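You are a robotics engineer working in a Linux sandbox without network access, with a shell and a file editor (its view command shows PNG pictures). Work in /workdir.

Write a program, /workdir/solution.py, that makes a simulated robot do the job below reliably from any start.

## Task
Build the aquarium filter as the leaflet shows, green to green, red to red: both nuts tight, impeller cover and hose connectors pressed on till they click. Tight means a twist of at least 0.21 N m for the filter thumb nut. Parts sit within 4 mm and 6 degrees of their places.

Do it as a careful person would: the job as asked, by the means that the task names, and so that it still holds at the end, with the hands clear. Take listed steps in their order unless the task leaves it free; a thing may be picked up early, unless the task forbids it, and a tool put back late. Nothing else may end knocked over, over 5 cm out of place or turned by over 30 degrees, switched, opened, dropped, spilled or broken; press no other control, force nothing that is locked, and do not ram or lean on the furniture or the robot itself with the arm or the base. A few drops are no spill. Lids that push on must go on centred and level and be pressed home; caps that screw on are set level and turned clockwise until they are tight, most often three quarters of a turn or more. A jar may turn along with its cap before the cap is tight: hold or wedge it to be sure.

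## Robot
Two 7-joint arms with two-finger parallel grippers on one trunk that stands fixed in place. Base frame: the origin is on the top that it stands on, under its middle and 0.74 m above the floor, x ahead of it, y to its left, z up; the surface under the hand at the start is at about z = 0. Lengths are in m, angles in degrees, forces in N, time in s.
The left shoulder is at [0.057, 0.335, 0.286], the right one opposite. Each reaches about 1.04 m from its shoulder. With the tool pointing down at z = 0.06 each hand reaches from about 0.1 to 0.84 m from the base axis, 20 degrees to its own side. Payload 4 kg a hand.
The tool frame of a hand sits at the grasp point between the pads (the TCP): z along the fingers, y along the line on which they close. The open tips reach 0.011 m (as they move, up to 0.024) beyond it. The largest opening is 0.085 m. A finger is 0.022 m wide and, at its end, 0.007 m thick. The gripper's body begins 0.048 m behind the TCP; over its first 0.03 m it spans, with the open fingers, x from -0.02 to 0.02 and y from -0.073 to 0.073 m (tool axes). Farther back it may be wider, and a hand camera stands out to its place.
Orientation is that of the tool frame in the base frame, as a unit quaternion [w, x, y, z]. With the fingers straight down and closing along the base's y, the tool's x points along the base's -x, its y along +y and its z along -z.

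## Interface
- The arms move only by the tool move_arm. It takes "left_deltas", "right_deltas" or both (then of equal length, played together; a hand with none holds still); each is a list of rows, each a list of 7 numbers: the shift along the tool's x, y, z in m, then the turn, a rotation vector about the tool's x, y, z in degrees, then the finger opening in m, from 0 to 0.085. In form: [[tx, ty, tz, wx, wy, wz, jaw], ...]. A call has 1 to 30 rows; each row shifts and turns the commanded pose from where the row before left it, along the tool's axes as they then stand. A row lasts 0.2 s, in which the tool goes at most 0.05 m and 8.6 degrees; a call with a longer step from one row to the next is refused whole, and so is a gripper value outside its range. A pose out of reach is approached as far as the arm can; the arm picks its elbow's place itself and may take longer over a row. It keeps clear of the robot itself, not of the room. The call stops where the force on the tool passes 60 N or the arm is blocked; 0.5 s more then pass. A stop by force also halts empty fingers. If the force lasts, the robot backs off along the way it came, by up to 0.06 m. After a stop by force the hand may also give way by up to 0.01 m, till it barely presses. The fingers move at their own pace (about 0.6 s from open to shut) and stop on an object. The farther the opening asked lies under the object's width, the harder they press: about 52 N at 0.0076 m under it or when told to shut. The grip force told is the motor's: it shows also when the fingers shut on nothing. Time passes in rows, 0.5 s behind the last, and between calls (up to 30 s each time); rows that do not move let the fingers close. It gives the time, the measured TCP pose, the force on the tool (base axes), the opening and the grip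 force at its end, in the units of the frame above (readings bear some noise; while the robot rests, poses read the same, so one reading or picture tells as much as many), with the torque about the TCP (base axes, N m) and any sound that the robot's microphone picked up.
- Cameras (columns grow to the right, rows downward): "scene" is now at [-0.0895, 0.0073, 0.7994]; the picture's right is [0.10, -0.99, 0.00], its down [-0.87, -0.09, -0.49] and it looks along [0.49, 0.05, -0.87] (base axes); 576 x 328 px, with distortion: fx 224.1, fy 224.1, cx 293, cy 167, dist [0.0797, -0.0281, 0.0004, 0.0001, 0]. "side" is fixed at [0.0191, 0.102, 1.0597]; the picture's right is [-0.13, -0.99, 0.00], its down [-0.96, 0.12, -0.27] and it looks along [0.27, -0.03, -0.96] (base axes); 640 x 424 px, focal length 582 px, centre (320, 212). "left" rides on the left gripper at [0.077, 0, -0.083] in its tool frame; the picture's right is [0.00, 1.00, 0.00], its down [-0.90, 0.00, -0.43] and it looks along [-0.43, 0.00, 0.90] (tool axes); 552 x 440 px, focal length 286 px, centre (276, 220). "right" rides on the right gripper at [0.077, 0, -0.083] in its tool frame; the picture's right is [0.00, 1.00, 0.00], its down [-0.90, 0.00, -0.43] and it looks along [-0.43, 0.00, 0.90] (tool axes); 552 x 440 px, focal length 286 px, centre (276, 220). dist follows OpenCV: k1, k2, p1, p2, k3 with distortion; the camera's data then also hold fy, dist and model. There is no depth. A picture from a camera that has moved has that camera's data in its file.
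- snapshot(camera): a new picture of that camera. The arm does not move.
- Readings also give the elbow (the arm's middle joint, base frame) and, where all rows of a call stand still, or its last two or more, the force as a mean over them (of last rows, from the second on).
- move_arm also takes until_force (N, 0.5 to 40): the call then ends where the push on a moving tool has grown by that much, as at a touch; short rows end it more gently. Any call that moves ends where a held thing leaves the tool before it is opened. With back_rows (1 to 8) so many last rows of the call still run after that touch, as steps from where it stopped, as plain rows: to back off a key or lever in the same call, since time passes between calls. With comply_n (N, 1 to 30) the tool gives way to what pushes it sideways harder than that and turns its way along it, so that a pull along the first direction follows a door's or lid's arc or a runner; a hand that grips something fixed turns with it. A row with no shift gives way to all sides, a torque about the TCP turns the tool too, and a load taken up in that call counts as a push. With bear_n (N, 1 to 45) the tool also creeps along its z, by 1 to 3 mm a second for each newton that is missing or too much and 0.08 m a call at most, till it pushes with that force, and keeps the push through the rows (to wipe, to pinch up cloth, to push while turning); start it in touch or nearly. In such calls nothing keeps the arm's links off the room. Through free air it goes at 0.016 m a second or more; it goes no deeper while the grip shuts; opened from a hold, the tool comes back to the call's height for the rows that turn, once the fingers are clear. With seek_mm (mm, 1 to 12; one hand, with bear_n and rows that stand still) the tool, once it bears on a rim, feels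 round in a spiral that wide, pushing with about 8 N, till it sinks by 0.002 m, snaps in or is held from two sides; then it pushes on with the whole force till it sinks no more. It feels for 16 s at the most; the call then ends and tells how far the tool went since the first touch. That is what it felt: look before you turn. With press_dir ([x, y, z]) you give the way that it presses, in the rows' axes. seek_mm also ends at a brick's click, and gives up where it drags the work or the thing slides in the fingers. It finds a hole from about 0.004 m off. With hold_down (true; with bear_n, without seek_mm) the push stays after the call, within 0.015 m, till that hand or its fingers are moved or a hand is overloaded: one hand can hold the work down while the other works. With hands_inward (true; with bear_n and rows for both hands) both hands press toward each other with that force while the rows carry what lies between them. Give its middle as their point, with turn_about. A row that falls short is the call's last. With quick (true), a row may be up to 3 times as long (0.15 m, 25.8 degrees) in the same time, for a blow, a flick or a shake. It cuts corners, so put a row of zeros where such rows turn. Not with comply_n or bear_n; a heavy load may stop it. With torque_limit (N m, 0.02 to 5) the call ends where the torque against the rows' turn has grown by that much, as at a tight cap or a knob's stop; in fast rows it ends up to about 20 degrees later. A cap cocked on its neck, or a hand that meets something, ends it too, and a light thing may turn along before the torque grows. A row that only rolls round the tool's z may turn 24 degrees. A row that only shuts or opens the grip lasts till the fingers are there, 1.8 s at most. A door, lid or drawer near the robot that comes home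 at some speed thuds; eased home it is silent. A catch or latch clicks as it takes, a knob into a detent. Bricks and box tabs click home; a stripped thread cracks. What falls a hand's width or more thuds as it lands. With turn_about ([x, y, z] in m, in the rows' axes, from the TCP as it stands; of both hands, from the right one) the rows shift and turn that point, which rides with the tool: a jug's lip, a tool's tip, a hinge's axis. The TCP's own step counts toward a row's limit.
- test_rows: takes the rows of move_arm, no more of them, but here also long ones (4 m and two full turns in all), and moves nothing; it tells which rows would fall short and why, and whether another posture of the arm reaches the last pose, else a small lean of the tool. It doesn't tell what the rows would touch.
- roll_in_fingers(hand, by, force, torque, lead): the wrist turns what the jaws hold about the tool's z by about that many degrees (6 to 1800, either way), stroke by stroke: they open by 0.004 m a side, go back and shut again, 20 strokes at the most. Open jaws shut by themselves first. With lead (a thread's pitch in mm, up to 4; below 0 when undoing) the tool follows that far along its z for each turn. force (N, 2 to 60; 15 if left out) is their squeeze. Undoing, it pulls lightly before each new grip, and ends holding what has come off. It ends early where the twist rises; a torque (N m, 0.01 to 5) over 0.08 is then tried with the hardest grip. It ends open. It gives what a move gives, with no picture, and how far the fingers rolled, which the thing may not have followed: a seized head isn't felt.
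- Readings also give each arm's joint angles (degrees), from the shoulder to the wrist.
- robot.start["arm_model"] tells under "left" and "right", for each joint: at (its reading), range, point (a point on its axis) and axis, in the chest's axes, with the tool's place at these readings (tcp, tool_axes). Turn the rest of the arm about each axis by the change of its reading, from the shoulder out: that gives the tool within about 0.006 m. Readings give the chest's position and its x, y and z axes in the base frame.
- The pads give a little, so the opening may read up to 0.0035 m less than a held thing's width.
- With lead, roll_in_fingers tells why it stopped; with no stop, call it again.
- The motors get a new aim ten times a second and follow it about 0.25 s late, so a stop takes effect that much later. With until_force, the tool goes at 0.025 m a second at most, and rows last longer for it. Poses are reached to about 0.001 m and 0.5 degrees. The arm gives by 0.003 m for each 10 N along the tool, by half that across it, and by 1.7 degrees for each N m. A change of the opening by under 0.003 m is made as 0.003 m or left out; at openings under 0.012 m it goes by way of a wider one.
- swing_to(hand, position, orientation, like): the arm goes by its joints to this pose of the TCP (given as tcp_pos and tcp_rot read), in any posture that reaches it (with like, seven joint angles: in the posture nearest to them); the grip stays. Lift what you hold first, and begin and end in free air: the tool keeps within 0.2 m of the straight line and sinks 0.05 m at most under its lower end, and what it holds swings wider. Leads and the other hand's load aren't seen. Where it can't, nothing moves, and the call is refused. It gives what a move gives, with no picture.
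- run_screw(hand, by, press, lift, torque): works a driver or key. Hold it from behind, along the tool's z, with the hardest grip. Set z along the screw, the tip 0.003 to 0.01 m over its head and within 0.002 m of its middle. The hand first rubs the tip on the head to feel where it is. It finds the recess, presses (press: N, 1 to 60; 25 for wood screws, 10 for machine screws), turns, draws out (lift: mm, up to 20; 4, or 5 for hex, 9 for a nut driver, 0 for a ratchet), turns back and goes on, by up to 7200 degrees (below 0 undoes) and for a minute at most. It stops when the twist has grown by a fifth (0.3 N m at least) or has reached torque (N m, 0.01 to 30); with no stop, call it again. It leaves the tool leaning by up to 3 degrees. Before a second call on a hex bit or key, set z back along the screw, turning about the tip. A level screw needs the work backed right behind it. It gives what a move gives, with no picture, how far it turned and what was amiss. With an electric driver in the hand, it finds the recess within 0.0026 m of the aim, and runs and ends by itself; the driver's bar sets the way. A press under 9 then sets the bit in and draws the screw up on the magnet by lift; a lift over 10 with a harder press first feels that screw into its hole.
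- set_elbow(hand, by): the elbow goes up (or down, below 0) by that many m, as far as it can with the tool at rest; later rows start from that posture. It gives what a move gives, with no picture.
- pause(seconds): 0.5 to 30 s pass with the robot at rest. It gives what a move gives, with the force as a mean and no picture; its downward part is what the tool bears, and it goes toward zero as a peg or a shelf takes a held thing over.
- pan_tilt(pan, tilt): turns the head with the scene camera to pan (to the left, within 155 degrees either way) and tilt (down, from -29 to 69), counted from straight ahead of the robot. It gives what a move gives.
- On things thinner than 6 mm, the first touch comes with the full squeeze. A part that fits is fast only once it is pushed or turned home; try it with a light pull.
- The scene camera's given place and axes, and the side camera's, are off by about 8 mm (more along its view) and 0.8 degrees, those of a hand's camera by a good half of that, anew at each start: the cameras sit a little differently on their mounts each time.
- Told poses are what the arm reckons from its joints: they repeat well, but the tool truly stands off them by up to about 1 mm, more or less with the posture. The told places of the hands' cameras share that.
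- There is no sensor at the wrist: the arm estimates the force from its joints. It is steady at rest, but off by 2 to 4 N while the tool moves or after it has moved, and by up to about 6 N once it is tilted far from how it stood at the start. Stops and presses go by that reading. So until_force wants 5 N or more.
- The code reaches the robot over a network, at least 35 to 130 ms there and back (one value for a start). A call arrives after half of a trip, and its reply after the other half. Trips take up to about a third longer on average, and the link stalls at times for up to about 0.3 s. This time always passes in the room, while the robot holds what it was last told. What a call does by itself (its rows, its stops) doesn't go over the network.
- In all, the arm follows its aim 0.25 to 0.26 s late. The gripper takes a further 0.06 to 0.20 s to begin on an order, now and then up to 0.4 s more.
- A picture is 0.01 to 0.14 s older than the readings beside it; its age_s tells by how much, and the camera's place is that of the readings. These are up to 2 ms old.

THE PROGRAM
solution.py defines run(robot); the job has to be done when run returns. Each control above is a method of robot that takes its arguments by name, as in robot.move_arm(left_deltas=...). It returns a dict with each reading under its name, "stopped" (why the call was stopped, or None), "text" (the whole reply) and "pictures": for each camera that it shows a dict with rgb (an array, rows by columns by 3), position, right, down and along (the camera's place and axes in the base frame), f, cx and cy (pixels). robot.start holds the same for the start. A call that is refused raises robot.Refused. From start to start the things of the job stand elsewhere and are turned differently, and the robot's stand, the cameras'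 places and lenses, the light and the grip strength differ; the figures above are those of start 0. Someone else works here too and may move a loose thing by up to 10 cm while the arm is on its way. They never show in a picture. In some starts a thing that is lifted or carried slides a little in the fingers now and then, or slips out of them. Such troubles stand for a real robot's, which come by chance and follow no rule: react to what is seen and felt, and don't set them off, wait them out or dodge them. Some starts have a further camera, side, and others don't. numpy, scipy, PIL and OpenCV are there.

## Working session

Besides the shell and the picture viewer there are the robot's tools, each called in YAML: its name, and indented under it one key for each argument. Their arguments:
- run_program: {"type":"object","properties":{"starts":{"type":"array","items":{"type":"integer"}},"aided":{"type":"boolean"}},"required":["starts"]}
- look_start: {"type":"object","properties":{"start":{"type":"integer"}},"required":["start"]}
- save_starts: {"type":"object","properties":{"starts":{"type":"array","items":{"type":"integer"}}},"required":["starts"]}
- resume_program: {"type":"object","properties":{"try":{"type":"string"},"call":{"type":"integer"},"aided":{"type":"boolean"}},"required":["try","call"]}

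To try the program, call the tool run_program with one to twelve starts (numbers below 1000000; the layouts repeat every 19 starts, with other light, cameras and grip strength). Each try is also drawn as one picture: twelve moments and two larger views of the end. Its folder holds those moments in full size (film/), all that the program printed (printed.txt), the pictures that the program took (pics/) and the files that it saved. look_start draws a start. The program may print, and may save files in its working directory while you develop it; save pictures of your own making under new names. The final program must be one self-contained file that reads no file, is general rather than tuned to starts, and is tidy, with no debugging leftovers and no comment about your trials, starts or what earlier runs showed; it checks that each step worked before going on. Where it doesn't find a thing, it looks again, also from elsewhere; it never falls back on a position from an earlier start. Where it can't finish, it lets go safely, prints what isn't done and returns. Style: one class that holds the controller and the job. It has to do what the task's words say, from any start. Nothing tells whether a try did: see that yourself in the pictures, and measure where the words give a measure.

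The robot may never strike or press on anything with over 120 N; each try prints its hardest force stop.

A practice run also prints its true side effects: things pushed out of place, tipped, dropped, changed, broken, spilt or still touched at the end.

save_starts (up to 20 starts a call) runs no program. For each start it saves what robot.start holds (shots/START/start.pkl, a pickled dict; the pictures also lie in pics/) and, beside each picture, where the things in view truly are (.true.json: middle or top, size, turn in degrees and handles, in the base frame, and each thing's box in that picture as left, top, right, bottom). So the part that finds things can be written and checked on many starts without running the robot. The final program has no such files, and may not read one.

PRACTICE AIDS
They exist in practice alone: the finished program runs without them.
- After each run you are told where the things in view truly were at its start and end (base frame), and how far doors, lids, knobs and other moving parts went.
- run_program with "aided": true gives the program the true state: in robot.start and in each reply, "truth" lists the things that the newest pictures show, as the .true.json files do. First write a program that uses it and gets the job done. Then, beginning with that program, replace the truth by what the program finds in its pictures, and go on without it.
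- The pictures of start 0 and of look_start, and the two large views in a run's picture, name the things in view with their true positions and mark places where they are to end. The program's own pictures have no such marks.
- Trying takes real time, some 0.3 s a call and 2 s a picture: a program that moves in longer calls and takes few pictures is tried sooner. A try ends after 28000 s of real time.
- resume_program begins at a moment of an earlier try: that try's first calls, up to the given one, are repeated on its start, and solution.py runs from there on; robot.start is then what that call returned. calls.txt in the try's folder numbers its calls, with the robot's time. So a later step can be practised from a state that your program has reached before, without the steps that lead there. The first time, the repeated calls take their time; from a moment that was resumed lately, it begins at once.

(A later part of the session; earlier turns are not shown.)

```bash
cd /workdir && cat src/d_find.py src/f_parts.py
```

```text
# ---------------------------------------------------------------- finding things by their colours

def table_balance(images):
    """Gains that bring the table, which fills most of the pictures, to its usual colour."""
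    pixels = np.concatenate([image[::4, ::4].reshape(-1, 3) for image in images])
    hue, strength, value = cv2.cvtColor(pixels[None] / 255, cv2.COLOR_RGB2HSV)[0].T
    return WOOD_COLOUR / np.median(pixels[(abs(hue - 35) < 12) & (abs(strength - 0.55) < 0.25) & (value > 0.25)], 0)


def colours_in(image):
    """The class of each pixel of a balanced picture."""
    hue, strength, value = cv2.split(cv2.cvtColor(cv2.GaussianBlur(image, (0, 0), 0.6) / 255, cv2.COLOR_RGB2HSV))
    table = np.quantile(np.r_[hue[(abs(hue - 36) < 12) & (strength > 0.35) & (value > 0.3)], [35] * 500], 0.3)
    vivid = strength + 0.42 * value
    rules = ((DARK, value < 0.2),
             (BLUE, (abs(hue - 212) < 17) & (strength > 0.55) & (strength * value > 0.22)),
             (GREEN, (abs(hue - 122) < 30) & (strength > 0.4)),
             (TEAL, (abs(hue - 168) < 20) & (strength > 0.2)),
             (RED, (abs(hue - 188) > 175) & (strength > 0.4)),
             (ORANGE, (strength > 0.5) & (hue < np.where(vivid > 1.1, 33, 26))),
             (YELLOW, (hue > table + 5) & (hue < 65) & (vivid > 0.93)),
             (WOOD, (abs(hue - 40) < 20) & (strength > np.maximum(0.3, 0.8 - value / 2))),
             (DARK, value < 0.37))
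    return np.select([rule for _, rule in rules], [colour for colour, _ in rules], PALE).astype(np.uint16)


def silhouette(view, form, frame):
    """Which pixels a posed shape covers."""
    mask = np.zeros(view.image.shape[:2], np.uint8)
    for solid in form.solids:
        points = carry(frame, outline(solid, 0.01)[:, 0] if solid.radii is not None else corners(solid))
        if (carry(inverse(view.frame), points)[:, 2] > 0.005).all():
            cv2.fillConvexPoly(mask, cv2.convexHull(np.rint(project(view, points)).astype(np.int32)), 1)
    return mask


def grown(mask, pixels):
    return cv2.dilate(mask.astype(np.uint8), np.ones((2 * pixels + 1,) * 2, np.uint8)) > 0


def level_map(view, values, height):
    """What a picture shows of a level plane, on the grid of the table's map; zero where it shows nothing."""
    plane = np.array([[CELL, 0, MAP_CORNER[0]], [0, CELL, MAP_CORNER[1]], [0, 0, height], [0, 0, 1]])
    lens = np.array([[view.focal, 0, view.centre[0]], [0, view.focal, view.centre[1]], [0, 0, 1]])
    homography = lens @ (inverse(view.frame) @ plane)[:3]
    ahead = np.add.outer(np.arange(MAP_SIZE[1]) * homography[2, 1], np.arange(MAP_SIZE[0]) * homography[2, 0])
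    flags = cv2.INTER_NEAREST | cv2.WARP_INVERSE_MAP
    return cv2.warpPerspective(values, homography, MAP_SIZE, flags=flags) * (ahead + homography[2, 2] > 0)


def count_views(views, colours, height):
    """For each cell of a level plane, how many views show one of the colours there, and how many show it at all."""
    shown = np.array([level_map(view, view.colours, height) for view in views])
    return ((shown & colours) > 0).sum(0), (shown > KNOWN).sum(0)


def shaded(colours):
    """Pale things look dark in a shadow."""
    return colours | DARK if colours & PALE else colours


def guesses(sort, rest, views):
    """Poses at which cuts through a resting part lie on its colours while the space round them does not."""
    reach, cuts = round(sort.size / CELL) + 4, []
    for colours, points in sort.marks:
        points = carry(rest, points)
        for height in np.quantile(points[:, 2], (0.15, 0.85)):
            cut = np.zeros((2 * reach + 1,) * 2, np.float32)
            near = np.rint(16 * (points[np.abs(points[:, 2] - height) < 0.006, :2] / CELL + reach))
            cv2.fillConvexPoly(cut, cv2.convexHull(near.astype(np.int32)), 1, shift=4)
            around = grown(cut, 3) & ~grown(cut, 1)
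            hits, seen = count_views(views, shaded(colours), height)
            cuts.append((np.float32(hits / (seen + 0.5)), np.float32(cut / cut.sum() - 0.7 * around / around.sum())))
    yaws = range(0, 360, 10 if reach < 20 else 6)
    turns = [cv2.getRotationMatrix2D((reach, reach), -yaw, 1) for yaw in yaws]
    scores = np.array([sum(cv2.filter2D(votes, -1, cv2.warpAffine(cut, turned, cut.shape)) for votes, cut in cuts)
                       for turned in turns]) / len(cuts)
    best = scores.max(0)
    peaks = np.argwhere((best == cv2.dilate(best, np.ones((7, 7)))) & (best > 0.2))
    for row, column in sorted(peaks, key=lambda peak: -best[tuple(peak)])[:6]:
        place = pose(*MAP_CORNER + CELL * np.array([column, row])) @ turn(Z, yaws[scores[:, row, column].argmax()])
        yield best[row, column], place @ rest
        if len(sort.twins) == 1 or sort.round and abs(rest[2, 2]) < 0.9:
            yield best[row, column], place @ turn(Z, 180) @ rest


def colours_at(view, points):
    """The colours that a view shows at points; zero where they are out of sight."""
    pixels = project(view, points)[None].astype(np.float32)
    return cv2.remap(view.colours, pixels, None, cv2.INTER_NEAREST)[0] * visible(view, points)


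def views_on(sort, frame, views):
    """The views that show a posed part best, and the largest share of it that any of them shows."""
    points = carry(frame, sort.skin[::1 + len(sort.skin) // 40])
    shares = np.array([(colours_at(view, points) > KNOWN).mean() for view in views])
    worth = shares / [np.linalg.norm(view.frame[:3, 3] - frame[:3, 3]) for view in views]
    return [views[k] for k in np.argsort(-worth)[:5] if worth[k] >= 0.3 * worth.max()], shares.max()


def fill(sort, frame, views):
    """Share of a posed part and of its marks that the views show in the right colours."""
    shares = []
    for colours, points in sort.marks:
        inner = carry(frame, 0.8 * points[::1 + len(points) // 150] + 0.2 * points.mean(0))
        shown = np.concatenate([colours_at(view, inner) for view in views])
        shares.append((((shown & shaded(colours)) > 0).sum() + 3) / ((shown > KNOWN).sum() + 4))
    return np.mean(shares)


def match(sort, frame, views, freedom, reach=12):
    """Fits a part near a pose on the views that show it best, and tells whether it is there."""
    views = views_on(sort, frame, views)[0]
    found = fit(sort.form, frame, views, freedom, reach)
    found.fill = fill(sort, found.frame, views)
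    found.there = found.score > 0.42 and found.fill > (0.25 if found.score > 0.68 and found.count > 50 else 0.5)
    found.worth = found.score + found.fill / 2
    return found


def play(sort, frame, shift, lift=0.0):
    """Freedom of a part to shift, to turn by as much as moves its outline that far, and to lean unless it stands flat.

    Of the round parts only the impeller shows how it is turned about its axis.
    """
    spin = 0 if sort.round and abs(frame[2, 2]) > 0.9 else math.degrees(shift / sort.size)
    freedom = loose(frame, shift, spin, lift, 0.05 if frame[2, 2] > 0.9 and frame[2, 3] < 0.003 else 1.5)
    return np.r_[freedom, [[0, 0, 0, 0, 0, min(0.3, shift / 0.008)]]] if sort.form is IMPELLER else freedom


def best_of(matches):
    return max((found for found in matches if found.there), key=lambda found: found.worth, default=None)


def halo(sort, frame, views):
    """Share of the space round a posed part that the views show in the part's colours."""
    masks = [silhouette(view, sort.form, frame) for view in views]
    around = np.concatenate([view.colours[grown(mask, 6) & ~grown(mask, 2)] for view, mask in zip(views, masks)])
    return ((around & sort.colours) > 0).sum() / ((around > 0).sum() + 1)


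def hunt(sort, views, likely, taken):
    """Looks for a part at the likely poses and all over the views, in any way that it can lie, save on taken cells of the map."""
    def shown(frames):
        for frame in frames:
            found = match(sort, frame, views, play(sort, frame, 0.004), 8)
            best, share = views_on(sort, found.frame, views)
            if share > 0.15 and not taken[map_cells(carry(found.frame, sort.middle))]:
                found.halo = halo(sort, found.frame, best)
                found.worth -= found.halo / 2 + 4 / (found.count + 1)
                yield found

    found = best_of(shown(likely))
    if found and found.score > 0.55 and not sort.round:
        return found
    ranked = sorted(((2 * score + fill(sort, frame, views_on(sort, frame, views)[0]), frame)
                     for rest in sort.rests for score, frame in guesses(sort, rest, views)), key=lambda guess: -guess[0])
    others = [other for other in shown(frame for _, frame in ranked[:12]) if other.halo < 0.45]
    return best_of(others + [found] if found else others)


def blank_out(view, balls):
    """Marks what the balls cover in a view as not shown."""
    local = carry(inverse(view.frame), balls[:, :3])
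    for pixel, place, radius in zip(project(view, balls[:, :3]), local, balls[:, 3]):
        if place[2] > 0.12:
            size = view.focal * radius * np.linalg.norm(place) / place[2] ** 2
            cv2.circle(view.colours, np.rint(pixel).astype(int).tolist(), round(size), 0, -1)


def wipe(views, sort, frame):
    """Marks a part as known in the views, so that it is not found again."""
    for view in views:
        view.colours[grown(silhouette(view, sort.form, frame), 2) & (view.colours > 0)] = KNOWN
        view.hiders.append((sort.form, frame))


def leftovers(views):
    """Balls on the surface of all else that stands on the table ahead of the robot and shows in the views."""
    heights, solid = np.arange(0.008, 0.3, 2 * CELL), []
    support = np.broadcast_to(MAP_CORNER[0] + CELL * np.arange(MAP_SIZE[0]) > 0, MAP_SIZE[::-1])
    for level, height in enumerate(heights):
        wood, seen = count_views(views, WOOD | YELLOW, height)
        free = wood + (height > 0.04) * count_views(views, KNOWN, height)[0]
        filled = (seen - wood >= 2) & (free <= 0.25 * (seen - wood))
        solid.append(support & (cv2.morphologyEx(np.uint8(filled), cv2.MORPH_OPEN, np.ones((3, 3))) > 0))
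        support = grown(solid[-1], level % 2)
    solid = np.array(solid)[:, ::2, ::2]
    level, row, column = np.nonzero(solid & ~ndimage.binary_erosion(solid, border_value=1))
    return np.c_[MAP_CORNER + 2 * CELL * np.c_[column, row], heights[level], np.full(len(level), CELL)]


def table_spots(views, feet):
    """Places that are surely on the table: among its things, or close by them where the views show bare wood."""
    hull = cv2.convexHull(np.float32(feet)[:, :2].copy())
    wood, seen = count_views(views, WOOD, 0)
    bare = cv2.blur(np.float32(wood > 0.5 * seen + 0.5), (31, 31))
    places = itertools.product(np.arange(0.1, 0.6, 0.03), np.arange(-0.8, 0.8, 0.03))
    return np.array([place for place in places
                     if cv2.pointPolygonTest(hull, place, True) > (-0.13 if bare[map_cells(np.array(place))] > 0.9 else 0)])


# ---------------------------------------------------------------- the parts and their places

def grips(width, tip, squeeze, leans, yaws=(0,), fits=True, base=LEVEL):
    """Ways to hold a part, each with the tool's pose in the part's frame.

    The fingers close on the width, by squeeze more than that, and reach down to the height tip over the base (all in
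    mm). They lean about the line on which they close. With a grip that fits, the part can go into the filter.
    """
    made = []
    for yaw, lean in itertools.product(yaws, sorted({sign * lean for lean in leans for sign in (1, -1)})):
        corner = BITE * abs(math.cos(math.radians(lean))) + 11 * MM * abs(math.sin(math.radians(lean)))
        pinch = base @ turn(Z, yaw) @ pose(z=tip * MM + corner) @ turn(Y, lean)
        made.append(Record(frame=pinch @ pose(z=fingertip(width * MM) - BITE) @ DOWN, width=width * MM,
                           squeeze=squeeze * MM, lean=abs(lean), fits=fits, rough=False))
    return made


def rough_grips(part):
    """Grips from all round on a part however it lies. It may shift in them, so they only serve to move it."""
    made = []
    for yaw in range(0, 180, 15):
        points = carry(turn(Z, -yaw) @ part.frame, part.sort.skin)
        low, high = points.min(0), points.max(0)
        base = inverse(part.frame) @ turn(Z, yaw) @ pose(*(low + high)[:2] / 2, max(low[2], high[2] - 0.03))
        width = round((high - low)[1] / MM)
        if width * MM < OPEN - 0.008:
            made += grips(width, 3, width, (0, 15, 30, 45, 60), (0, 180), False, base)
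    return [Record(**{**vars(grip), 'rough': True}) for grip in made]


def overturned(middle):
    return pose(z=2 * middle[2]) @ turn(Y, 180)


def kind(form, colours, marks=(), tilts=(LEVEL,), yaws=(0,), holds=(), entry=0):
    """A sort of part: how it looks, how it can lie, and how it is held.

    Marks are colours with the shapes that show them. Turned by the yaws it looks the same, and a plain box does so
    upside down too. Entry is how far (mm) over its seat it first meets the filter.
    """
    rim = np.concatenate([outline(solid, 0.002)[:, 0] for solid in form.solids])
    middle, upright = (rim.min(0) + rim.max(0)) / 2, [turn(Z, yaw) for yaw in yaws]
    twins = upright + [twin @ overturned(middle) for twin in upright if len(form.solids) == 1]
    rests = [pose(*-carry(tilt, middle)[:2], -carry(tilt, rim)[:, 2].min()) @ tilt for tilt in tilts]
    return Record(form=form, skin=skin(form), middle=middle, size=np.linalg.norm((rim - middle), axis=1).max(),
                  colours=colours, marks=[(shown, skin(mark)) for shown, mark in ((colours, form), *marks)], rests=rests,
                  upright=upright, twins=twins, round=len(yaws) > 6, grips=holds, entry=entry * MM)


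def with_part(sort, part, seat):
    """The filter's kind once a part sits in it."""
    added = [Record(**{**vars(solid), 'frame': seat @ solid.frame}) for solid in part.form.solids]
    return kind(shape(*sort.form.solids, *added, step=3), sort.colours)


def medium(form, colours, thickness, squeeze):
    return kind(form, colours, tilts=(LEVEL, turn(Y, 90), turn(X, 90)), yaws=(0, 180), entry=90,
                holds=grips(78.7, 70, squeeze, (0, 15, 30, 45)) + grips(78.7, 60, squeeze, (60, 90), fits=False)
                + grips(thickness, 65, min(squeeze, 10), (0, 30, 45, 60, 90), [90], False))


def lid_grips():
    """The lid would hide the case from a camera that leans over it, so such grips only serve to move it."""
    holds = grips(43, 38, 7, (0, 15, 30, 45), (90, 270))
    for grip in holds:
        grip.fits = grip.frame[2, 0] < 0.01
    return holds


def connector(colours, mark):
    by_barbs, by_socket = grips(15, 22.5, 10, [0]), grips(23.6, 1.5, 4, (20, 40, 50, 60, 80, 100, 120), fits=False)
    by_ends = grips(48, -6, 4, (0, 15), (90, 270), False, pose(z=24 * MM) @ turn(Y, 90))
    return kind(CONNECTOR, colours, [(mark, CONNECTOR)], (LEVEL, turn(Y, 101)), ALL_ROUND, by_barbs + by_socket + by_ends, 12.7)


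ALL_ROUND = range(0, 360, 30)
TUMBLING = (20, 35, 45, 55, 75, 90, 105, 120, 135)
KINDS = {
    'case': kind(CASE, PALE | DARK | ORANGE | BLUE | RED | GREEN,
                 holds=[grip for y in (-43, 43) for grip in grips(4, 52, 4, (0, 20), (0, 180), False, pose(-25 * MM, y * MM))]),
    'lid': kind(LID, DARK | RED | GREEN, [(RED, shape(drum((36, 38), 16, 58))), (GREEN, shape(drum((36, 38), 16, -58)))],
                (LEVEL, turn(X, 90), turn(X, -90)), holds=lid_grips(), entry=50),
    'carbon cartridge': medium(CARBON, ORANGE, 30.4, 3),
    'blue foam': medium(FOAM, BLUE, 38.8, 20),
    'black foam': medium(FOAM, DARK, 38.8, 20),
    'stand': kind(STAND, TEAL | PALE | DARK, [(TEAL, shape(block((5, 65), 48, (0, 5))))]),
    'grid': kind(GRID, PALE | DARK, tilts=[turn(Y, 90)], yaws=(0, 180), holds=grips(80, 70, 3, (0, 15, 30, 45)), entry=64),
    'cover': kind(COVER, PALE, tilts=[turn(Y, tilt) for tilt in (0, 90, 138, 180)], yaws=ALL_ROUND, entry=10.7,
                  holds=grips(16, 21.5, 6, [0]) + grips(44, 1.5, 4, TUMBLING, fits=False)),
    'nut': kind(NUT, PALE, tilts=[turn(Y, tilt) for tilt in (0, 90, 180)], yaws=ALL_ROUND, entry=14,
                holds=grips(27, 4, 4, [0]) + grips(27, 1.5, 4, TUMBLING, fits=False)),
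    'impeller': kind(IMPELLER, YELLOW | DARK, [(YELLOW, shape(drum((28, 43), 12)))],
                     [turn(Y, tilt) for tilt in (0, 76, 180)], range(0, 360, 60),
                     grips(26, 36, 2.5, [0]) + grips(28, 20, 5, TUMBLING, fits=False)
                     + grips(14, 1.5, 4, (75, 90, 105), fits=False), entry=36),
    'red connector': connector(RED | ORANGE, RED),
    'green connector': connector(GREEN, GREEN),
}
STAND_SLOTS = [pose(x * MM, 0, 5 * MM) for x in (-50, -5, 5, 50)]
LEAFLET = [('impeller', 71, 32.5), ('cover', 71, 60.5), ('grid', 1.4, 6), ('grid', -52.3, 6), ('carbon cartridge', 24, 6),
           ('blue foam', -25.4, 6), ('black foam', -77.7, 6), ('lid', 0, 70), ('nut', 110, 106), ('nut', -110, 106),
           ('red connector', 58, 106.7), ('green connector', -58, 106.7)]


def near_by(sort, frame, views, shift):
    """Fits a standing part that should be within the shift of a pose, but may have been pushed farther."""
    close = match(sort, frame, views, play(sort, frame, shift, 0.0006))
    starts = [pose(*0.012 * np.array(step)) @ frame for step in itertools.product((-1, 0, 1), repeat=2)]
    rough = max((match(sort, start, views, play(sort, start, 0.005), 24) for start in starts), key=lambda found: found.worth)
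    far = match(sort, rough.frame, views, play(sort, rough.frame, 0.001, 0.0006))
    return far if far.worth > close.worth + 0.05 and far.count > 0.8 * close.count else close


def in_fingers(load, views, slides, swivels):
    """Fits a held part, starting from downward slides and from swivels between the fingers; small changes are preferred.

    One picture hardly shows depth, so only the first fit after a grip may also shift the part sideways.
    """
    sort, tool = load.part.sort, views[0].tool
    if sort.form is FOAM:
        half = np.where(np.abs(load.hold[1, :3]) > 0.7, views[0].gap / 2, FOAM.halves[0]) / MM
        sort = Record(**{**vars(sort), 'form': shape(block(*half, pose(*sort.middle)), step=3)})
    pinch, fits = pose(z=fingertip(load.grip.width) - BITE), []
    before, down = inverse(pinch) @ load.hold, -tool[2, :3]
    shifts = [0.002 * down, 0.0002 * Y, (0.0001 if load.score else 0.002) * np.cross(down, Y)]
    for slide, swivel in itertools.product(slides, swivels):
        start = pose(*slide * down) @ turn(Y, swivel) @ before
        freedom = block_diag(shifts, *np.radians([0.3, 2.5, 0.5])) @ adjoint(inverse(start)).T
        found = fit(sort.form, tool @ pinch @ start, views, freedom, 14)
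        shift, turned = gap_between(tool @ pinch, found.frame @ inverse(before))
        found.fill = fill(sort, found.frame, views)
        found.worth = found.score + (found.fill - halo(sort, found.frame, views)) / 3 - 3 * shift - turned / 250
        fits.append(found)
    return max(fits, key=lambda found: found.worth)


def in_seat(sort, seat, views):
    """Fits a part at all heights at which it can stick over its seat; the seat itself is preferred."""
    fits = []
    for height in np.arange(0, sort.entry + 0.008, 0.005):
        start = raised(seat, height)
        fits.append(match(sort, start, views, play(sort, start, 0.0004 if sort.round else 0.001, 0.0012), 8))
        fits[-1].worth -= 0.1 * (fits[-1].frame[2, 3] > seat[2, 3] + 0.003)
    return best_of(fits)


def raised(frame, height):
    return pose(z=height) @ frame


def at_height(frame, height):
    return raised(frame, height - frame[2, 3])


def beads(points, radius):
    """Balls (x, y, z, radius) strung closely along a line through the points."""
    string = np.concatenate([np.linspace(a, b, 2 + int(np.linalg.norm(np.subtract(b, a)) / 0.02))
                             for a, b in itertools.pairwise(points)])
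    return np.c_[string, np.full(len(string), radius)]


def balls_on(part):
    return np.pad(carry(part.frame, part.sort.skin), ((0, 0), (0, 1)))


def apart(part, other):
    return cdist(balls_on(part), balls_on(other)).min()


def mast(pan):
    """Balls that fill the mast: its foot, the plate on that, and the leaning pole, which turn with the head."""
    plate, pole = carry(turn(Z, pan), [[(-0.11, 0, 0.1), (0.055, 0, 0.1)], [(0, 0, 0.1), (-0.12, 0, 0.8)]])
    return np.r_[beads([0 * Z, 0.04 * Z], 0.058), beads([0.05 * Z, 0.08 * Z], 0.04), beads(plate, 0.028), beads(pole, 0.025)]


def clearance(form, frames, balls):
    """How far the shape keeps from the balls, at each of its poses."""
    if not len(frames):
        return np.zeros(0)
    swept = np.concatenate([carry(frame, form.corners) for frame in frames])
    for axis in (1, 0, 2):
        balls = balls[abs(balls[:, axis] - np.clip(balls[:, axis], swept[:, axis].min(), swept[:, axis].max())) < balls[:, 3] + 0.04]
    low, high, gaps = form.corners.min(0), form.corners.max(0), []
    for frame in frames:
        local = carry(inverse(frame), balls[:, :3])
        near = (np.maximum(low - local, local - high).max(1) - balls[:, 3]) < 0.04
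        gaps.append((distance(form, local[near]) - balls[near, 3]).min(initial=0.04))
    return np.array(gaps)


def map_cells(points):
    """Rows and columns of the table's map under the points."""
    cells = np.clip((points[..., :2] - MAP_CORNER) / CELL, 0, np.subtract(MAP_SIZE, 1)).astype(int)
    return cells[..., 1], cells[..., 0]


def relief(balls, berth):
    """Map of how high the balls reach within a berth round each cell."""
    tops = np.zeros(MAP_SIZE[::-1], np.float32)
    np.maximum.at(tops, map_cells(balls), balls[:, 2] + balls[:, 3])
    return cv2.dilate(tops, cv2.getStructuringElement(cv2.MORPH_ELLIPSE, (2 * round(berth / CELL) + 1,) * 2))


def arc(start, goal, bulge, yaw):
    """Poses at height zero on a bulging way from one pose to another, turning by the yaw about the vertical."""
    way = (goal - start)[:2, 3]
    aside = bulge * np.array([-way[1], way[0]]) / (np.linalg.norm(way) + 1e-9)
    facing = pose(rotation=start[:3, :3])
    tipping = twist_of(inverse(turn(Z, yaw) @ facing) @ pose(rotation=goal[:3, :3]))
    count = int(np.clip(max((np.linalg.norm(way) + abs(bulge)) / 0.022, gap_between(start, goal)[1] / 7, abs(yaw) / 7), 2, 26))
    return [pose(*start[:2, 3] + share * way + 4 * share * (1 - share) * aside) @ turn(Z, share * yaw) @ facing
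            @ nudge(share * tipping) for share in np.linspace(0, 1, count + 1)]


def lowest(form, frame):
    return carry(frame, form.corners)[:, 2].min()


def repeats(visits, hand, goal):
    """How many of the visits brought this hand to much the same pose."""
    return sum(other == hand and np.less(gap_between(goal, earlier), (0.03, 25)).all() for other, earlier in visits)


def points_down(tool):
    """Whether a tool pose reaches down steeply enough, with its fingers closing along a level line."""
    return tool[2, 2] < -0.42 and abs(tool[2, 1]) < 0.25
```

```bash
cd /workdir && cat src/a_geometry.py src/b_models.py src/c_fit.py src/e_arm.py
```

```text
import functools
import itertools
import math
from types import SimpleNamespace as Record

import cv2
import numpy as np
from scipy import ndimage
from scipy.linalg import block_diag
from scipy.spatial.distance import cdist
from scipy.spatial.transform import Rotation

MM = 0.001
X, Y, Z = np.eye(3)


# ---------------------------------------------------------------- poses

def turn(axis, degrees):
    """Pose that turns about an axis through the origin."""
    return pose(rotation=cv2.Rodrigues(np.asarray(axis, float) * math.radians(degrees))[0])


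def pose(x=0.0, y=0.0, z=0.0, rotation=None):
    result = np.eye(4)
    result[:3, 3] = x, y, z
    if rotation is not None:
        result[:3, :3] = rotation
    return result


def inverse(frame):
    return pose(*(-frame[:3, 3] @ frame[:3, :3]), frame[:3, :3].T)


def carry(frame, points):
    return np.asarray(points) @ frame[:3, :3].T + frame[:3, 3]


def nudge(twist):
    """Pose for a small shift (m) and rotation vector (rad)."""
    return pose(*twist[:3], cv2.Rodrigues(np.array(twist[3:], float))[0])


def twist_of(frame):
    return np.r_[frame[:3, 3], Rotation.from_matrix(frame[:3, :3]).as_rotvec()]


def adjoint(frame):
    """Matrix that rewrites a twist given in the frame into the axes that the frame is given in."""
    result = np.kron(np.eye(2), frame[:3, :3])
    result[:3, 3:] = np.cross(frame[:3, 3], frame[:3, :3].T).T
    return result


def gap_between(first, second):
    """Distance (m) and angle (degrees) between two poses."""
    twist = twist_of(inverse(first) @ second)
    return np.linalg.norm(twist[:3]), math.degrees(np.linalg.norm(twist[3:]))


def rows_between(start, goal, count, jaw):
    """Rows that lead the tool straight from one pose to another."""
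    twist = twist_of(inverse(start) @ goal)
    return [[*(twist[:3] @ nudge(twist * k / count)[:3, :3] / count).tolist(), *np.degrees(twist[3:] / count).tolist(), jaw]
            for k in range(count)]


def heading(vector):
    return math.degrees(math.atan2(vector[1], vector[0]))


def angle(first, second):
    return math.degrees(math.atan2(np.linalg.norm(np.cross(first, second)), np.dot(first, second)))


# ---------------------------------------------------------------- shapes (sizes in mm)

def span(size):
    return np.array((-size, size) if np.isscalar(size) else size, float) * MM


def block(x, y, z, frame=np.eye(4), drawn=True):
    """Box; each extent is a range or a half size. Only drawn solids lend their edges to a fit."""
    ends = np.array([span(x), span(y), span(z)])
    return Record(frame=frame @ pose(*ends.mean(1)), half=np.diff(ends)[:, 0] / 2, radii=None, drawn=drawn)


def drum(z, radius, x=0, y=0, drawn=True):
    """Upright cylinder, or cone if two radii are given."""
    radii, ends = np.broadcast_to(np.array(radius, float) * MM, 2), span(z)
    half = np.array([radii.mean(), radii.mean(), (ends[1] - ends[0]) / 2])
    return Record(frame=pose(x * MM, y * MM, ends.mean()), half=half, radii=radii, drawn=drawn)


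def ring(z, radius, x=0, y=0):
    """Circle on a level face: the rim of a hole or of a painted disc."""
    return drum((z, z), radius, x, y)


def corners(solid):
    return carry(solid.frame, solid.half * list(itertools.product((-1, 1), repeat=3)))


def outline(solid, step):
    """Points on a solid's edges, each with the normals of the two faces that meet there."""
    rows = []
    if solid.radii is None:
        for along, first, second in ((0, 1, 2), (1, 2, 0), (2, 0, 1)):
            count = max(1, round(2 * solid.half[along] / step))
            places = np.outer((np.arange(count) + 0.5) * 2 / count - 1, np.eye(3)[along])
            for a, b in itertools.product((-1, 1), repeat=2):
                one, other = a * np.eye(3)[first], b * np.eye(3)[second]
                rows += [((place + one + other) * solid.half, one, other) for place in places]
    else:
        for side, radius in list(zip((-1, 1), solid.radii))[0 if solid.half[2] else 1:]:
            for phi in np.linspace(0, 2 * np.pi, max(12, round(2 * np.pi * radius / step)), endpoint=False):
                out = np.array([math.cos(phi), math.sin(phi), 0])
                rows.append((out * radius + side * solid.half[2] * Z, out, side * Z))
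    rows = np.array(rows) @ solid.frame[:3, :3].T
    rows[:, 0] += solid.frame[:3, 3]
    return rows


def shape(*solids, step=2.0):
    """Union of solids with the sampled edges that show on it."""
    bodies = [solid for solid in solids if solid.half[2] > 0]
    made = Record(solids=solids, step=step * MM,
                  frames=np.array([inverse(solid.frame) for solid in bodies]),
                  halves=np.array([solid.half for solid in bodies]),
                  round=np.array([solid.radii is not None for solid in bodies]))
    edges = [np.zeros((0, 3, 3))]
    for solid in solids:
        if solid.drawn:
            rows = outline(solid, made.step)
            if solid.half[2]:
                filled = sum(distance(made, rows[:, 0] + 0.3 * MM * (a * rows[:, 1] + b * rows[:, 2])) < 0
                             for a, b in ((1, 1), (1, -1), (-1, 1)))
                rows = rows[filled % 2 == 0]
            edges.append(rows)
    made.edges = np.concatenate(edges)
    made.corners = np.concatenate([corners(solid) for solid in bodies])
    return made


def lines(*ends, step=1.5):
    """Shape that consists of bare edges, each given by its two ends."""
    made, edges = shape(block(0.1, 0.1, 0.1), step=step), []
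    for start, end in np.array(ends) * MM:
        length = np.linalg.norm(end - start)
        frame = Rotation.align_vectors([(end - start) / length], [Z])[0].as_matrix()
        edges += [(point, frame[:, 0], frame[:, 1]) for point in np.linspace(start, end, round(length / made.step))]
    made.edges = np.array(edges)
    return made


def skin(form, step=6 * MM):
    """Points all over a shape's surface."""
    low, high = form.corners.min(0), form.corners.max(0)
    axes = [np.linspace(a, b, 2 + int((b - a) / step)) for a, b in zip(low, high)]
    points = np.stack(np.meshgrid(*axes), -1).reshape(-1, 3)
    return np.r_[points[np.abs(distance(form, points) + step / 2) < step * 0.51], form.edges[:, 0]]


def in_solids(form, points):
    """Points in the frame of each solid of a shape."""
    return points @ form.frames[:, :3, :3].transpose(0, 2, 1) + form.frames[:, None, :3, 3]


def distance(form, points):
    """Signed distance of points from a shape."""
    local = np.abs(in_solids(form, points))
    local[form.round, :, 0] = np.hypot(local[form.round, :, 0], local[form.round, :, 1])
    local[form.round, :, 1] = -1
    beyond = local - form.halves[:, None]
    return (np.linalg.norm(np.maximum(beyond, 0), axis=2) + np.minimum(beyond.max(2), 0)).min(0)


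def hidden(form, points, eye, swell):
    """Which points the shape, swollen by so much, hides from the eye."""
    start = in_solids(form, points)
    way = in_solids(form, eye[None]) - start + 1e-12
    half = np.maximum(form.halves + swell, 1e-6)[:, None]
    one, other = (-half - start) / way, (half - start) / way
    enter, leave = np.minimum(one, other), np.maximum(one, other)
    flat, drift = start[form.round, :, :2], way[form.round, :, :2]
    a, b = (drift ** 2).sum(2), (flat * drift).sum(2)
    root = np.sqrt(np.maximum(b ** 2 - a * ((flat ** 2).sum(2) - half[form.round, :, 0] ** 2), 0))
    enter[form.round, :, 0], leave[form.round, :, 0] = (-b - root) / a, (-b + root) / a
    return (np.maximum(enter.max(2), 0) < np.minimum(leave.min(2), 1)).any(0)


def edges_from(form, eye):
    """Edge points and their face normals that show from the eye, the sides of round solids included."""
    edges = [form.edges]
    for solid in form.solids:
        if solid.drawn and solid.radii is not None and solid.half[2] > form.step / 2:
            local = eye - solid.frame[:3, 3]
            spread = math.acos(min(1.0, solid.half[0] / (math.hypot(*local[:2]) + 1e-9)))
            count = max(1, round(2 * solid.half[2] / form.step))
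            share = (np.arange(count)[:, None] + 0.5) / count
            for phi in math.atan2(local[1], local[0]) + np.array([-spread, spread]):
                out = np.array([math.cos(phi), math.sin(phi), 0])
                low, high = (out * solid.radii[:, None] + np.outer((-1, 1), Z) * solid.half[2])
                points = solid.frame[:3, 3] + low + share * (high - low)
                normals = np.broadcast_to([out, np.cross(Z, out)], (count, 2, 3))
                edges.append(np.concatenate([points[:, None], normals], 1))
    edges = np.concatenate(edges)
    return edges[~hidden(form, edges[:, 0], eye, -0.25 * MM)]


EDGE_CONTRAST = 8.0
VIEW_SLACK = 0.5
ELBOW_SWINGS = np.tile(np.arange(-60, 61, 10), 2)
LEVEL = np.eye(4)
DOWN = pose(rotation=np.diag([-1.0, 1.0, -1.0]))
HANDS = ('left', 'right')
OTHER = {'left': 'right', 'right': 'left'}
PARKING = {'left': pose(0.15, 0.72, 0.42) @ turn(Z, -105) @ DOWN, 'right': pose(0.15, -0.72, 0.42) @ turn(Z, 105) @ DOWN}
OPEN = 0.085
BITE = 0.008
MOUNT = pose(0.077, 0, -0.083) @ turn(Y, -25.48) @ turn(Z, 90)
MOUNT_DOUBT = np.diag([0.003, 0.003, 0.007, *np.radians([0.4] * 3)])
ARM_RADIUS, SHOULDER_RADIUS = 0.058, 0.07
TRAVEL_HEIGHT = 0.2
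SURVEY_HEIGHT = 0.42
SURVEY = [(0.25, 0.65, 180), (0.35, 0.7, -90), (0.3, 0.45, 0), (0.3, 0.38, 180), (0.55, 0.45, 180), (0.55, 0.12, 180),
          (0.25, 0.12, 180), (0.35, 0, 90), (0.25, 0.12, 0)]
GIVE, BOWING = 0.0003, 20
RIM = 0.07
SNAP_ON = ('cover', 'red connector', 'green connector')
PITCH = 2
THREAD = 1700
TIGHT = 0.3
AWKWARD = 12
TRIES = 9
KNOWN, WOOD, DARK, PALE, RED, ORANGE, YELLOW, GREEN, TEAL, BLUE = 2 ** np.arange(10)
WOOD_COLOUR = np.array([205, 160, 95], np.float32)
CELL = 0.004
MAP_CORNER, MAP_SIZE = np.array([-0.16, -0.96]), (240, 480)


def fingertip(gap):
    """How far the fingertips reach beyond the TCP at an opening."""
    return math.sqrt(0.0575 ** 2 - (gap / 2 - 0.0057) ** 2) - 0.033


CASE = shape(block((-119, -100), 45, (0, 70)), block((100, 119), 45, (0, 70)),
             block(100, (-45, -41), (0, 70)), block(100, (41, 45), (0, 70)), block(100, 41, (0, 6), drawn=False),
             block((41, 100), 41, (6, 60)), drum((60, 68), 19.5, 71), ring(68, 16.5, 71),
             drum((70, 120), 3, -110), drum((70, 120), 3, 110),
             *[block((x - 1.5, x + 1.5), y, (6, 68)) for x in (-56.4, -48.2, -2.7, 5.5) for y in ((-41, -37.3), (37.3, 41))], step=3)
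LID = shape(block(119, 45, (0, 36)), block(21.5, 6, (36, 55.5)), *[s for x in (-58, 58) for s in
            (drum((36, 47.5), 7.1, x), ring(36.7, 17.4, x), ring(47.5, 4.4, x))], ring(36, 4.1, -110), ring(36, 4.1, 110), step=3)
FOAM = shape(block(18.9, 38.9, (0.3, 89.3)), step=3)
CARBON = shape(block(15.2, 39.3, (0, 90)), step=3)
GRID = shape(block(2, 40, (0, 90)), step=3)
STAND = shape(block(65, 48, (0, 5)), drum((5, 22), 10.4, 45), ring(22, 8, 45),
              *[block((x - 1.5, x + 1.5), 35, (5, 26), drawn=False) for x in (-54.5, -45.5, -9.5, -0.5)], step=3)
COVER = shape(drum((0, 20.5), 22), drum((20.5, 33), 8), ring(33, 5.3), ring(0, 19.8))
NUT = shape(drum((0, 4), 8), drum((4, 17), 13.75), ring(0, 3.5), ring(17, 3.5), step=1.5)
IMPELLER = shape(drum((0, 28), 7), drum((28, 30), 14.5), drum((30, 43), 4.9),
                 *[block(14.3, 1, (30, 43), turn(Z, a)) for a in (0, 60, 120)], step=1.5)
CONNECTOR = shape(drum((0, 22), 11.8), drum((22, 24.5), (11.8, 9), drawn=False), ring(0, 7.7), drum((24.5, 42), 6.7, drawn=False),
                  drum((42, 48), (7.6, 6.3), drawn=False), drum((29, 42), 7.6), ring(48, 6.3), ring(48, 4.7), step=1.5)


PADS = lines(*[((x0, side * y0, z0), (x1, side * y1, z1)) for side in (-1, 1) for x0, y0, z0, x1, y1, z1 in (
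    (-11, 43.05, -25, -11, 43.05, 4), (-5, 43.05, 10.9, 5, 43.05, 10.9), (11, 44.3, -25, 11, 44.3, 5),
    (11, 49.55, -25, 11, 49.55, -5), (11, 45, -26.9, 11, 49, -26.9))])


@functools.lru_cache
def gripper(gap, whole=False):
    """The fingers and their linkage at an opening; whole, also the camera and the wrist."""
    tip, side = fingertip(gap) / MM, gap / 2 / MM
    boxes = [(11, (side, side + 7), (tip - 38, tip)), (8, (side + 7, side + 11), (tip - 40, tip - 9)),
             (19, (side + 2, side + 17), (tip - 60, tip - 39)), (14, (side, side + 30), (tip - 60, tip - 46))]
    solids = [block(x, sorted(way * np.array(y)), z, drawn=False) for x, y, z in boxes for way in (-1, 1)]
    solids += [block(20, 73 - share * (42.5 - side), (-100, tip - depth), drawn=False)
               for depth, share in ((58, 0.68), (70, 0.48), (82, 0.3))]
    solids += [block(32, 42, (-140, -64), drawn=False)]
    if whole:
        solids += [block((30, 97), 18, (-108, -66), drawn=False), block((30, 84), 47, (-168, -125), drawn=False),
                   block(40, 42, (-140, -76), drawn=False), drum((-350, -120), 49, drawn=False)]
    return shape(*solids)


# ---------------------------------------------------------------- fitting shapes to pictures

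def project(view, points):
    local = carry(inverse(view.frame), points)
    depth = np.maximum(local[..., 2:], 1e-4)
    return local[..., :2] / depth * view.focal + view.centre


def sample(image, pixels, outside=0.0):
    """Bilinear values of an image at an array of (column, row) places."""
    flat = pixels.reshape(-1, pixels.shape[-2], 2).astype(np.float32)
    values = cv2.remap(image, flat, None, cv2.INTER_LINEAR, borderValue=(outside,) * 3)
    return values.reshape(pixels.shape[:-1] + image.shape[2:])


def visible(view, points):
    """Which points lie inside the picture with nothing known in front of them."""
    pixels, eye, middle = project(view, points), view.frame[:3, 3], points.mean(0)
    shown = ((pixels > 4) & (pixels < 2 * view.centre - 4)).all(1)
    sight = np.linspace(eye, middle, 30)
    for form, frame in view.hiders:
        back = inverse(frame)
        near = carry(back, sight)
        off = np.maximum(form.corners.min(0) - near, near - form.corners.max(0)).max(1).min()
        if shown.any() and off < np.ptp(points, axis=0).max():
            shown[shown] = ~hidden(form, carry(back, points[shown]), carry(back, eye), 0.5 * MM)
    return shown


def probe(form, frame, view, reach):
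    """Looks across each visible edge of a posed shape for edges in the picture.

    Gives how far (pixels) each edge point moves across its edge for a twist of the shape in its own
    frame, and for each half pixel up to the reach the weight and exact offset of a picture edge.
    A crease between two faces in view often shows no contrast, so it has half the share of an outline.
    """
    to_camera = inverse(view.frame) @ frame
    edges = edges_from(form, inverse(to_camera)[:3, 3])
    edges = edges[visible(view, carry(frame, edges[:, 0]))]
    if not len(edges):
        return None
    pixels, local = project(view, carry(frame, edges[:, 0])), carry(to_camera, edges[:, 0])
    lens = np.concatenate([np.broadcast_to(np.eye(2), (len(local), 2, 2)), -local[:, :2, None] / local[:, 2:, None]], 2)
    lens = lens * view.focal / local[:, 2:, None] @ to_camera[:3, :3]
    along = (lens @ np.cross(edges[:, 1], edges[:, 2])[..., None])[..., 0]
    length = np.linalg.norm(along, axis=1, keepdims=True) + 1e-9
    along /= length
    across = along[:, ::-1] * (1, -1)
    shift = np.einsum('ni,nij->nj', across, lens)
    crease = np.einsum('nij,nj->ni', edges[:, 1:] @ to_camera[:3, :3].T, local).max(1) < -0.03 * local[:, 2]
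    offsets = np.arange(-reach - 1, reach + 1.1, 0.5)
    line = pixels[:, None] + offsets[:, None] * across[:, None]
    profile = sum(sample(view.image, line + step * along[:, None]) for step in (-1, 0, 1)) / 3
    slope = np.linalg.norm(profile[:, 2:] - profile[:, :-2], axis=2)
    before, here, after = slope[:, :-2], slope[:, 1:-1], slope[:, 2:]
    peak = (here > before) & (here >= after)
    exact = offsets[2:-2] + np.where(peak, 0.25 * (before - after) / np.minimum(before + after - 2 * here, -1e-6), 0)
    return Record(moves=np.c_[shift, np.cross(edges[:, 0], shift)], across=across, offset=exact, pixels=pixels,
                  weight=peak * here ** 2 / (here ** 2 + EDGE_CONTRAST ** 2),
                  share=np.minimum(1, length[:, 0] * form.step / 3) * np.where(crease, 0.5, 1))


def search(probed, moves, reach):
    """Step, in units of its own spread, that lays the most edge points on picture edges."""
    rng = np.random.default_rng(0)
    pick = rng.permutation(len(moves))[:500]
    moves, share, weight = np.float32(moves[pick]), probed.share[pick], np.float32(probed.weight[pick])

    def rate(steps, blur):
        bell = np.exp(-0.5 * (np.arange(-8, 9) / 2 / blur) ** 2, dtype=np.float32)
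        padded = np.pad(weight, ((0, 0), (8, 8)))
        field = np.max([value * padded[:, k:k + weight.shape[1]] for k, value in enumerate(bell)], 0)
        field[:, [0, -1]] = field.mean()
        bins = np.clip(2 * (np.float32(steps) @ moves.T + reach) + 0.5, 0, field.shape[1] - 1).astype(np.int32)
        return field[np.arange(len(moves)), bins] @ share / share.sum() - 0.004 * (steps ** 2).sum(-1)

    steps, seeds = 1.2 * rng.normal(size=(2500, moves.shape[1])), []
    steps = steps[np.argsort(-rate(steps, 1.8))]
    while len(seeds) < 12 and len(steps):
        seeds.append(steps[0])
        steps = steps[np.linalg.norm((steps - steps[0]) * np.std(moves, 0), axis=1) > 1.5]
    best = np.array(seeds)
    for blur, size in ((1.4, 0.35), (1.0, 0.17), (0.7, 0.08)):
        trials = best[:, None] + size * rng.normal(size=(len(best), 80, moves.shape[1]))
        trials[:, 0] = best
        scores = rate(trials, blur)
        best = trials[np.arange(len(best)), scores.argmax(1)]
    return best[scores.max(1).argmax()]


def settle(moves, probed, so_far, widths):
    """Least squares step to the nearest picture edges, and how well each edge point then agrees."""
    step, so_far = np.zeros(moves.shape[1]), np.pad(so_far, (0, moves.shape[1] - len(so_far)))
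    for width in widths:
        near = probed.weight * np.exp(-0.5 * ((probed.offset - (moves @ step)[:, None]) / width) ** 2)
        total = near.sum(1)
        weight = probed.share * total / (total + 0.15)
        aim = (near * probed.offset).sum(1) / (total + 1e-9)
        step = np.linalg.solve((moves.T * weight) @ moves + np.eye(len(step)), moves.T @ (weight * aim) - so_far)
    return step, near.max(1)


def merge(probes):
    return Record(**{key: np.concatenate([getattr(one, key) for one in probes])
                     for key in ('moves', 'offset', 'weight', 'share')})


def fit(form, frame, views, freedom, reach=12):
    """Moves a shape onto its edges in the views, which may each be a little off the others.

    The rows of freedom are the twists, in the shape's frame, that it may make, each as large as it is unsure.
    Gives the pose, the share of the edges that agree, and how many edge points were in view.
    """
    so_far = np.zeros(len(freedom))
    for widths in (None, (1.5, 1.2, 1.0), (1.0, 0.8, 0.7, 0.7)):
        placed = frame @ nudge(so_far @ freedom)
        probes = list(filter(None, (probe(form, placed, view, 4 if widths else reach) for view in views)))
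        if not probes:
            return Record(frame=frame, score=0.0, count=0)
        probed = merge(probes)
        moves = probed.moves @ freedom.T
        if widths:
            slack = VIEW_SLACK * (len(probes) > 1) * block_diag(*[one.across for one in probes])
            step, agree = settle(np.c_[moves, slack], probed, so_far, widths)
        else:
            step = search(probed, moves, reach)
        so_far = so_far + step[:len(so_far)]
    return Record(frame=frame @ nudge(so_far @ freedom), score=agree @ probed.share / probed.share.sum(), count=probed.share.sum())


def loose(frame, shift, spin, lift=0.0, tip=0.0):
    """Freedom of a thing on a level top: shift and lift in m, spin and tip in degrees."""
    sizes = np.array([shift, shift, lift, *np.radians([tip, tip, spin])])
    return (np.kron(np.eye(2), frame[:3, :3]) * sizes[:, None])[sizes > 0]


# ---------------------------------------------------------------- arm kinematics

def spins(axis, degrees):
    """Rotation matrices about one axis for an array of angles."""
    cross = np.cross(np.eye(3), axis)
    radians = np.radians(degrees)[..., None, None]
    return np.eye(3) + np.sin(radians) * cross + (1 - np.cos(radians)) * (cross @ cross)


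def arm_chain(model, chest):
    """The told arm model, stretched out to zero joint angles."""
    back, axes, points = np.eye(4), [], []
    for axis, point, reading in zip(model['axis'], model['point'], model['at']):
        axes.append(back[:3, :3] @ axis / np.linalg.norm(axis))
        points.append(carry(back, np.add(point, chest)))
        back = pose(*points[-1]) @ turn(axes[-1], -reading) @ pose(*-points[-1]) @ back
    tool = back @ pose(*np.add(model['tcp'], chest), np.transpose(model['tool_axes']))
    return Record(axes=np.array(axes), points=np.array(points), tool=tool, limits=np.array(model['range']))


def forward(chain, joints):
    """Tool poses and the places of the joints for an array of joint angles."""
    rotation = np.eye(3)
    places = [np.broadcast_to(chain.points[0], joints.shape[:-1] + (3,))]
    for k, link in enumerate(np.diff(np.r_[chain.points, [chain.tool[:3, 3]]], axis=0)):
        rotation = rotation @ spins(chain.axes[k], joints[..., k])
        places.append(places[-1] + rotation @ link)
    tools = np.zeros(joints.shape[:-1] + (4, 4))
    tools[..., :3, :3], tools[..., :3, 3], tools[..., 3, 3] = rotation @ chain.tool[:3, :3], places[-1], 1
    return tools, np.stack(places[:-1], -2)


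def postures(chain, tools):
    """Joint angles for each tool pose, each swing of the elbow and both bends of the shoulder.

    Also gives how many degrees each posture keeps from the joints' limits (below zero: out of reach).
    """
    tools = np.asarray(tools)[:, None]
    shoulder = np.r_[chain.points[0, :2], chain.points[1, 2]]
    upper, lower, hand = np.diff(np.r_[chain.points[1::2, 2], chain.tool[2, 3]])
    swing, bend = np.radians(ELBOW_SWINGS)[:, None], np.repeat((1, -1), len(ELBOW_SWINGS) // 2)
    aim = tools[..., :3, 3] + 0 * swing
    for _ in range(3):
        line = aim - hand * tools[..., :3, 2] - shoulder
        reach = np.linalg.norm(line, axis=-1, keepdims=True)
        unit = line / reach
        side = np.cross(unit, Z)
        side /= np.linalg.norm(side, axis=-1, keepdims=True) + 1e-9
        lean = np.clip((upper ** 2 + reach ** 2 - lower ** 2) / (2 * upper * reach), -1, 1)
        elbow = lean * unit + np.sqrt(1 - lean ** 2) * (np.cos(swing) * np.cross(side, unit) + np.sin(swing) * side)
        rotation, joints = np.eye(3), []
        for k, way, sign in ((0, elbow, bend), (2, line - upper * elbow, 1), (4, tools[..., :3, 2], 1)):
            way = (way[..., None, :] @ rotation)[..., 0, :]
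            fall = np.cross(chain.axes[k + 1], Z)
            joints.append(np.degrees(np.arctan2(sign * (way @ np.cross(chain.axes[k], fall)), sign * (way @ fall))))
            joints.append(sign * np.degrees(np.arctan2(np.hypot(way[..., 0], way[..., 1]), way[..., 2])))
            rotation = rotation @ spins(chain.axes[k], joints[-2]) @ spins(chain.axes[k + 1], joints[-1])
        way = (tools[..., None, :3, 0] @ rotation)[..., 0, :]
        joints.append(np.degrees(np.arctan2(way @ np.cross(chain.axes[6], chain.tool[:3, 0]), way @ chain.tool[:3, 0])))
        joints = np.stack(joints, -1)
        miss = tools[..., :3, 3] - forward(chain, joints)[0][..., :3, 3]
        aim = aim + miss
    room = np.minimum(joints - chain.limits[:, 0], chain.limits[:, 1] - joints)
    room[..., 3] = np.minimum(room[..., 3], joints[..., 3] - 20)
    return joints, np.where(np.linalg.norm(miss, axis=-1) < 0.01, room.min(-1), -1)
```

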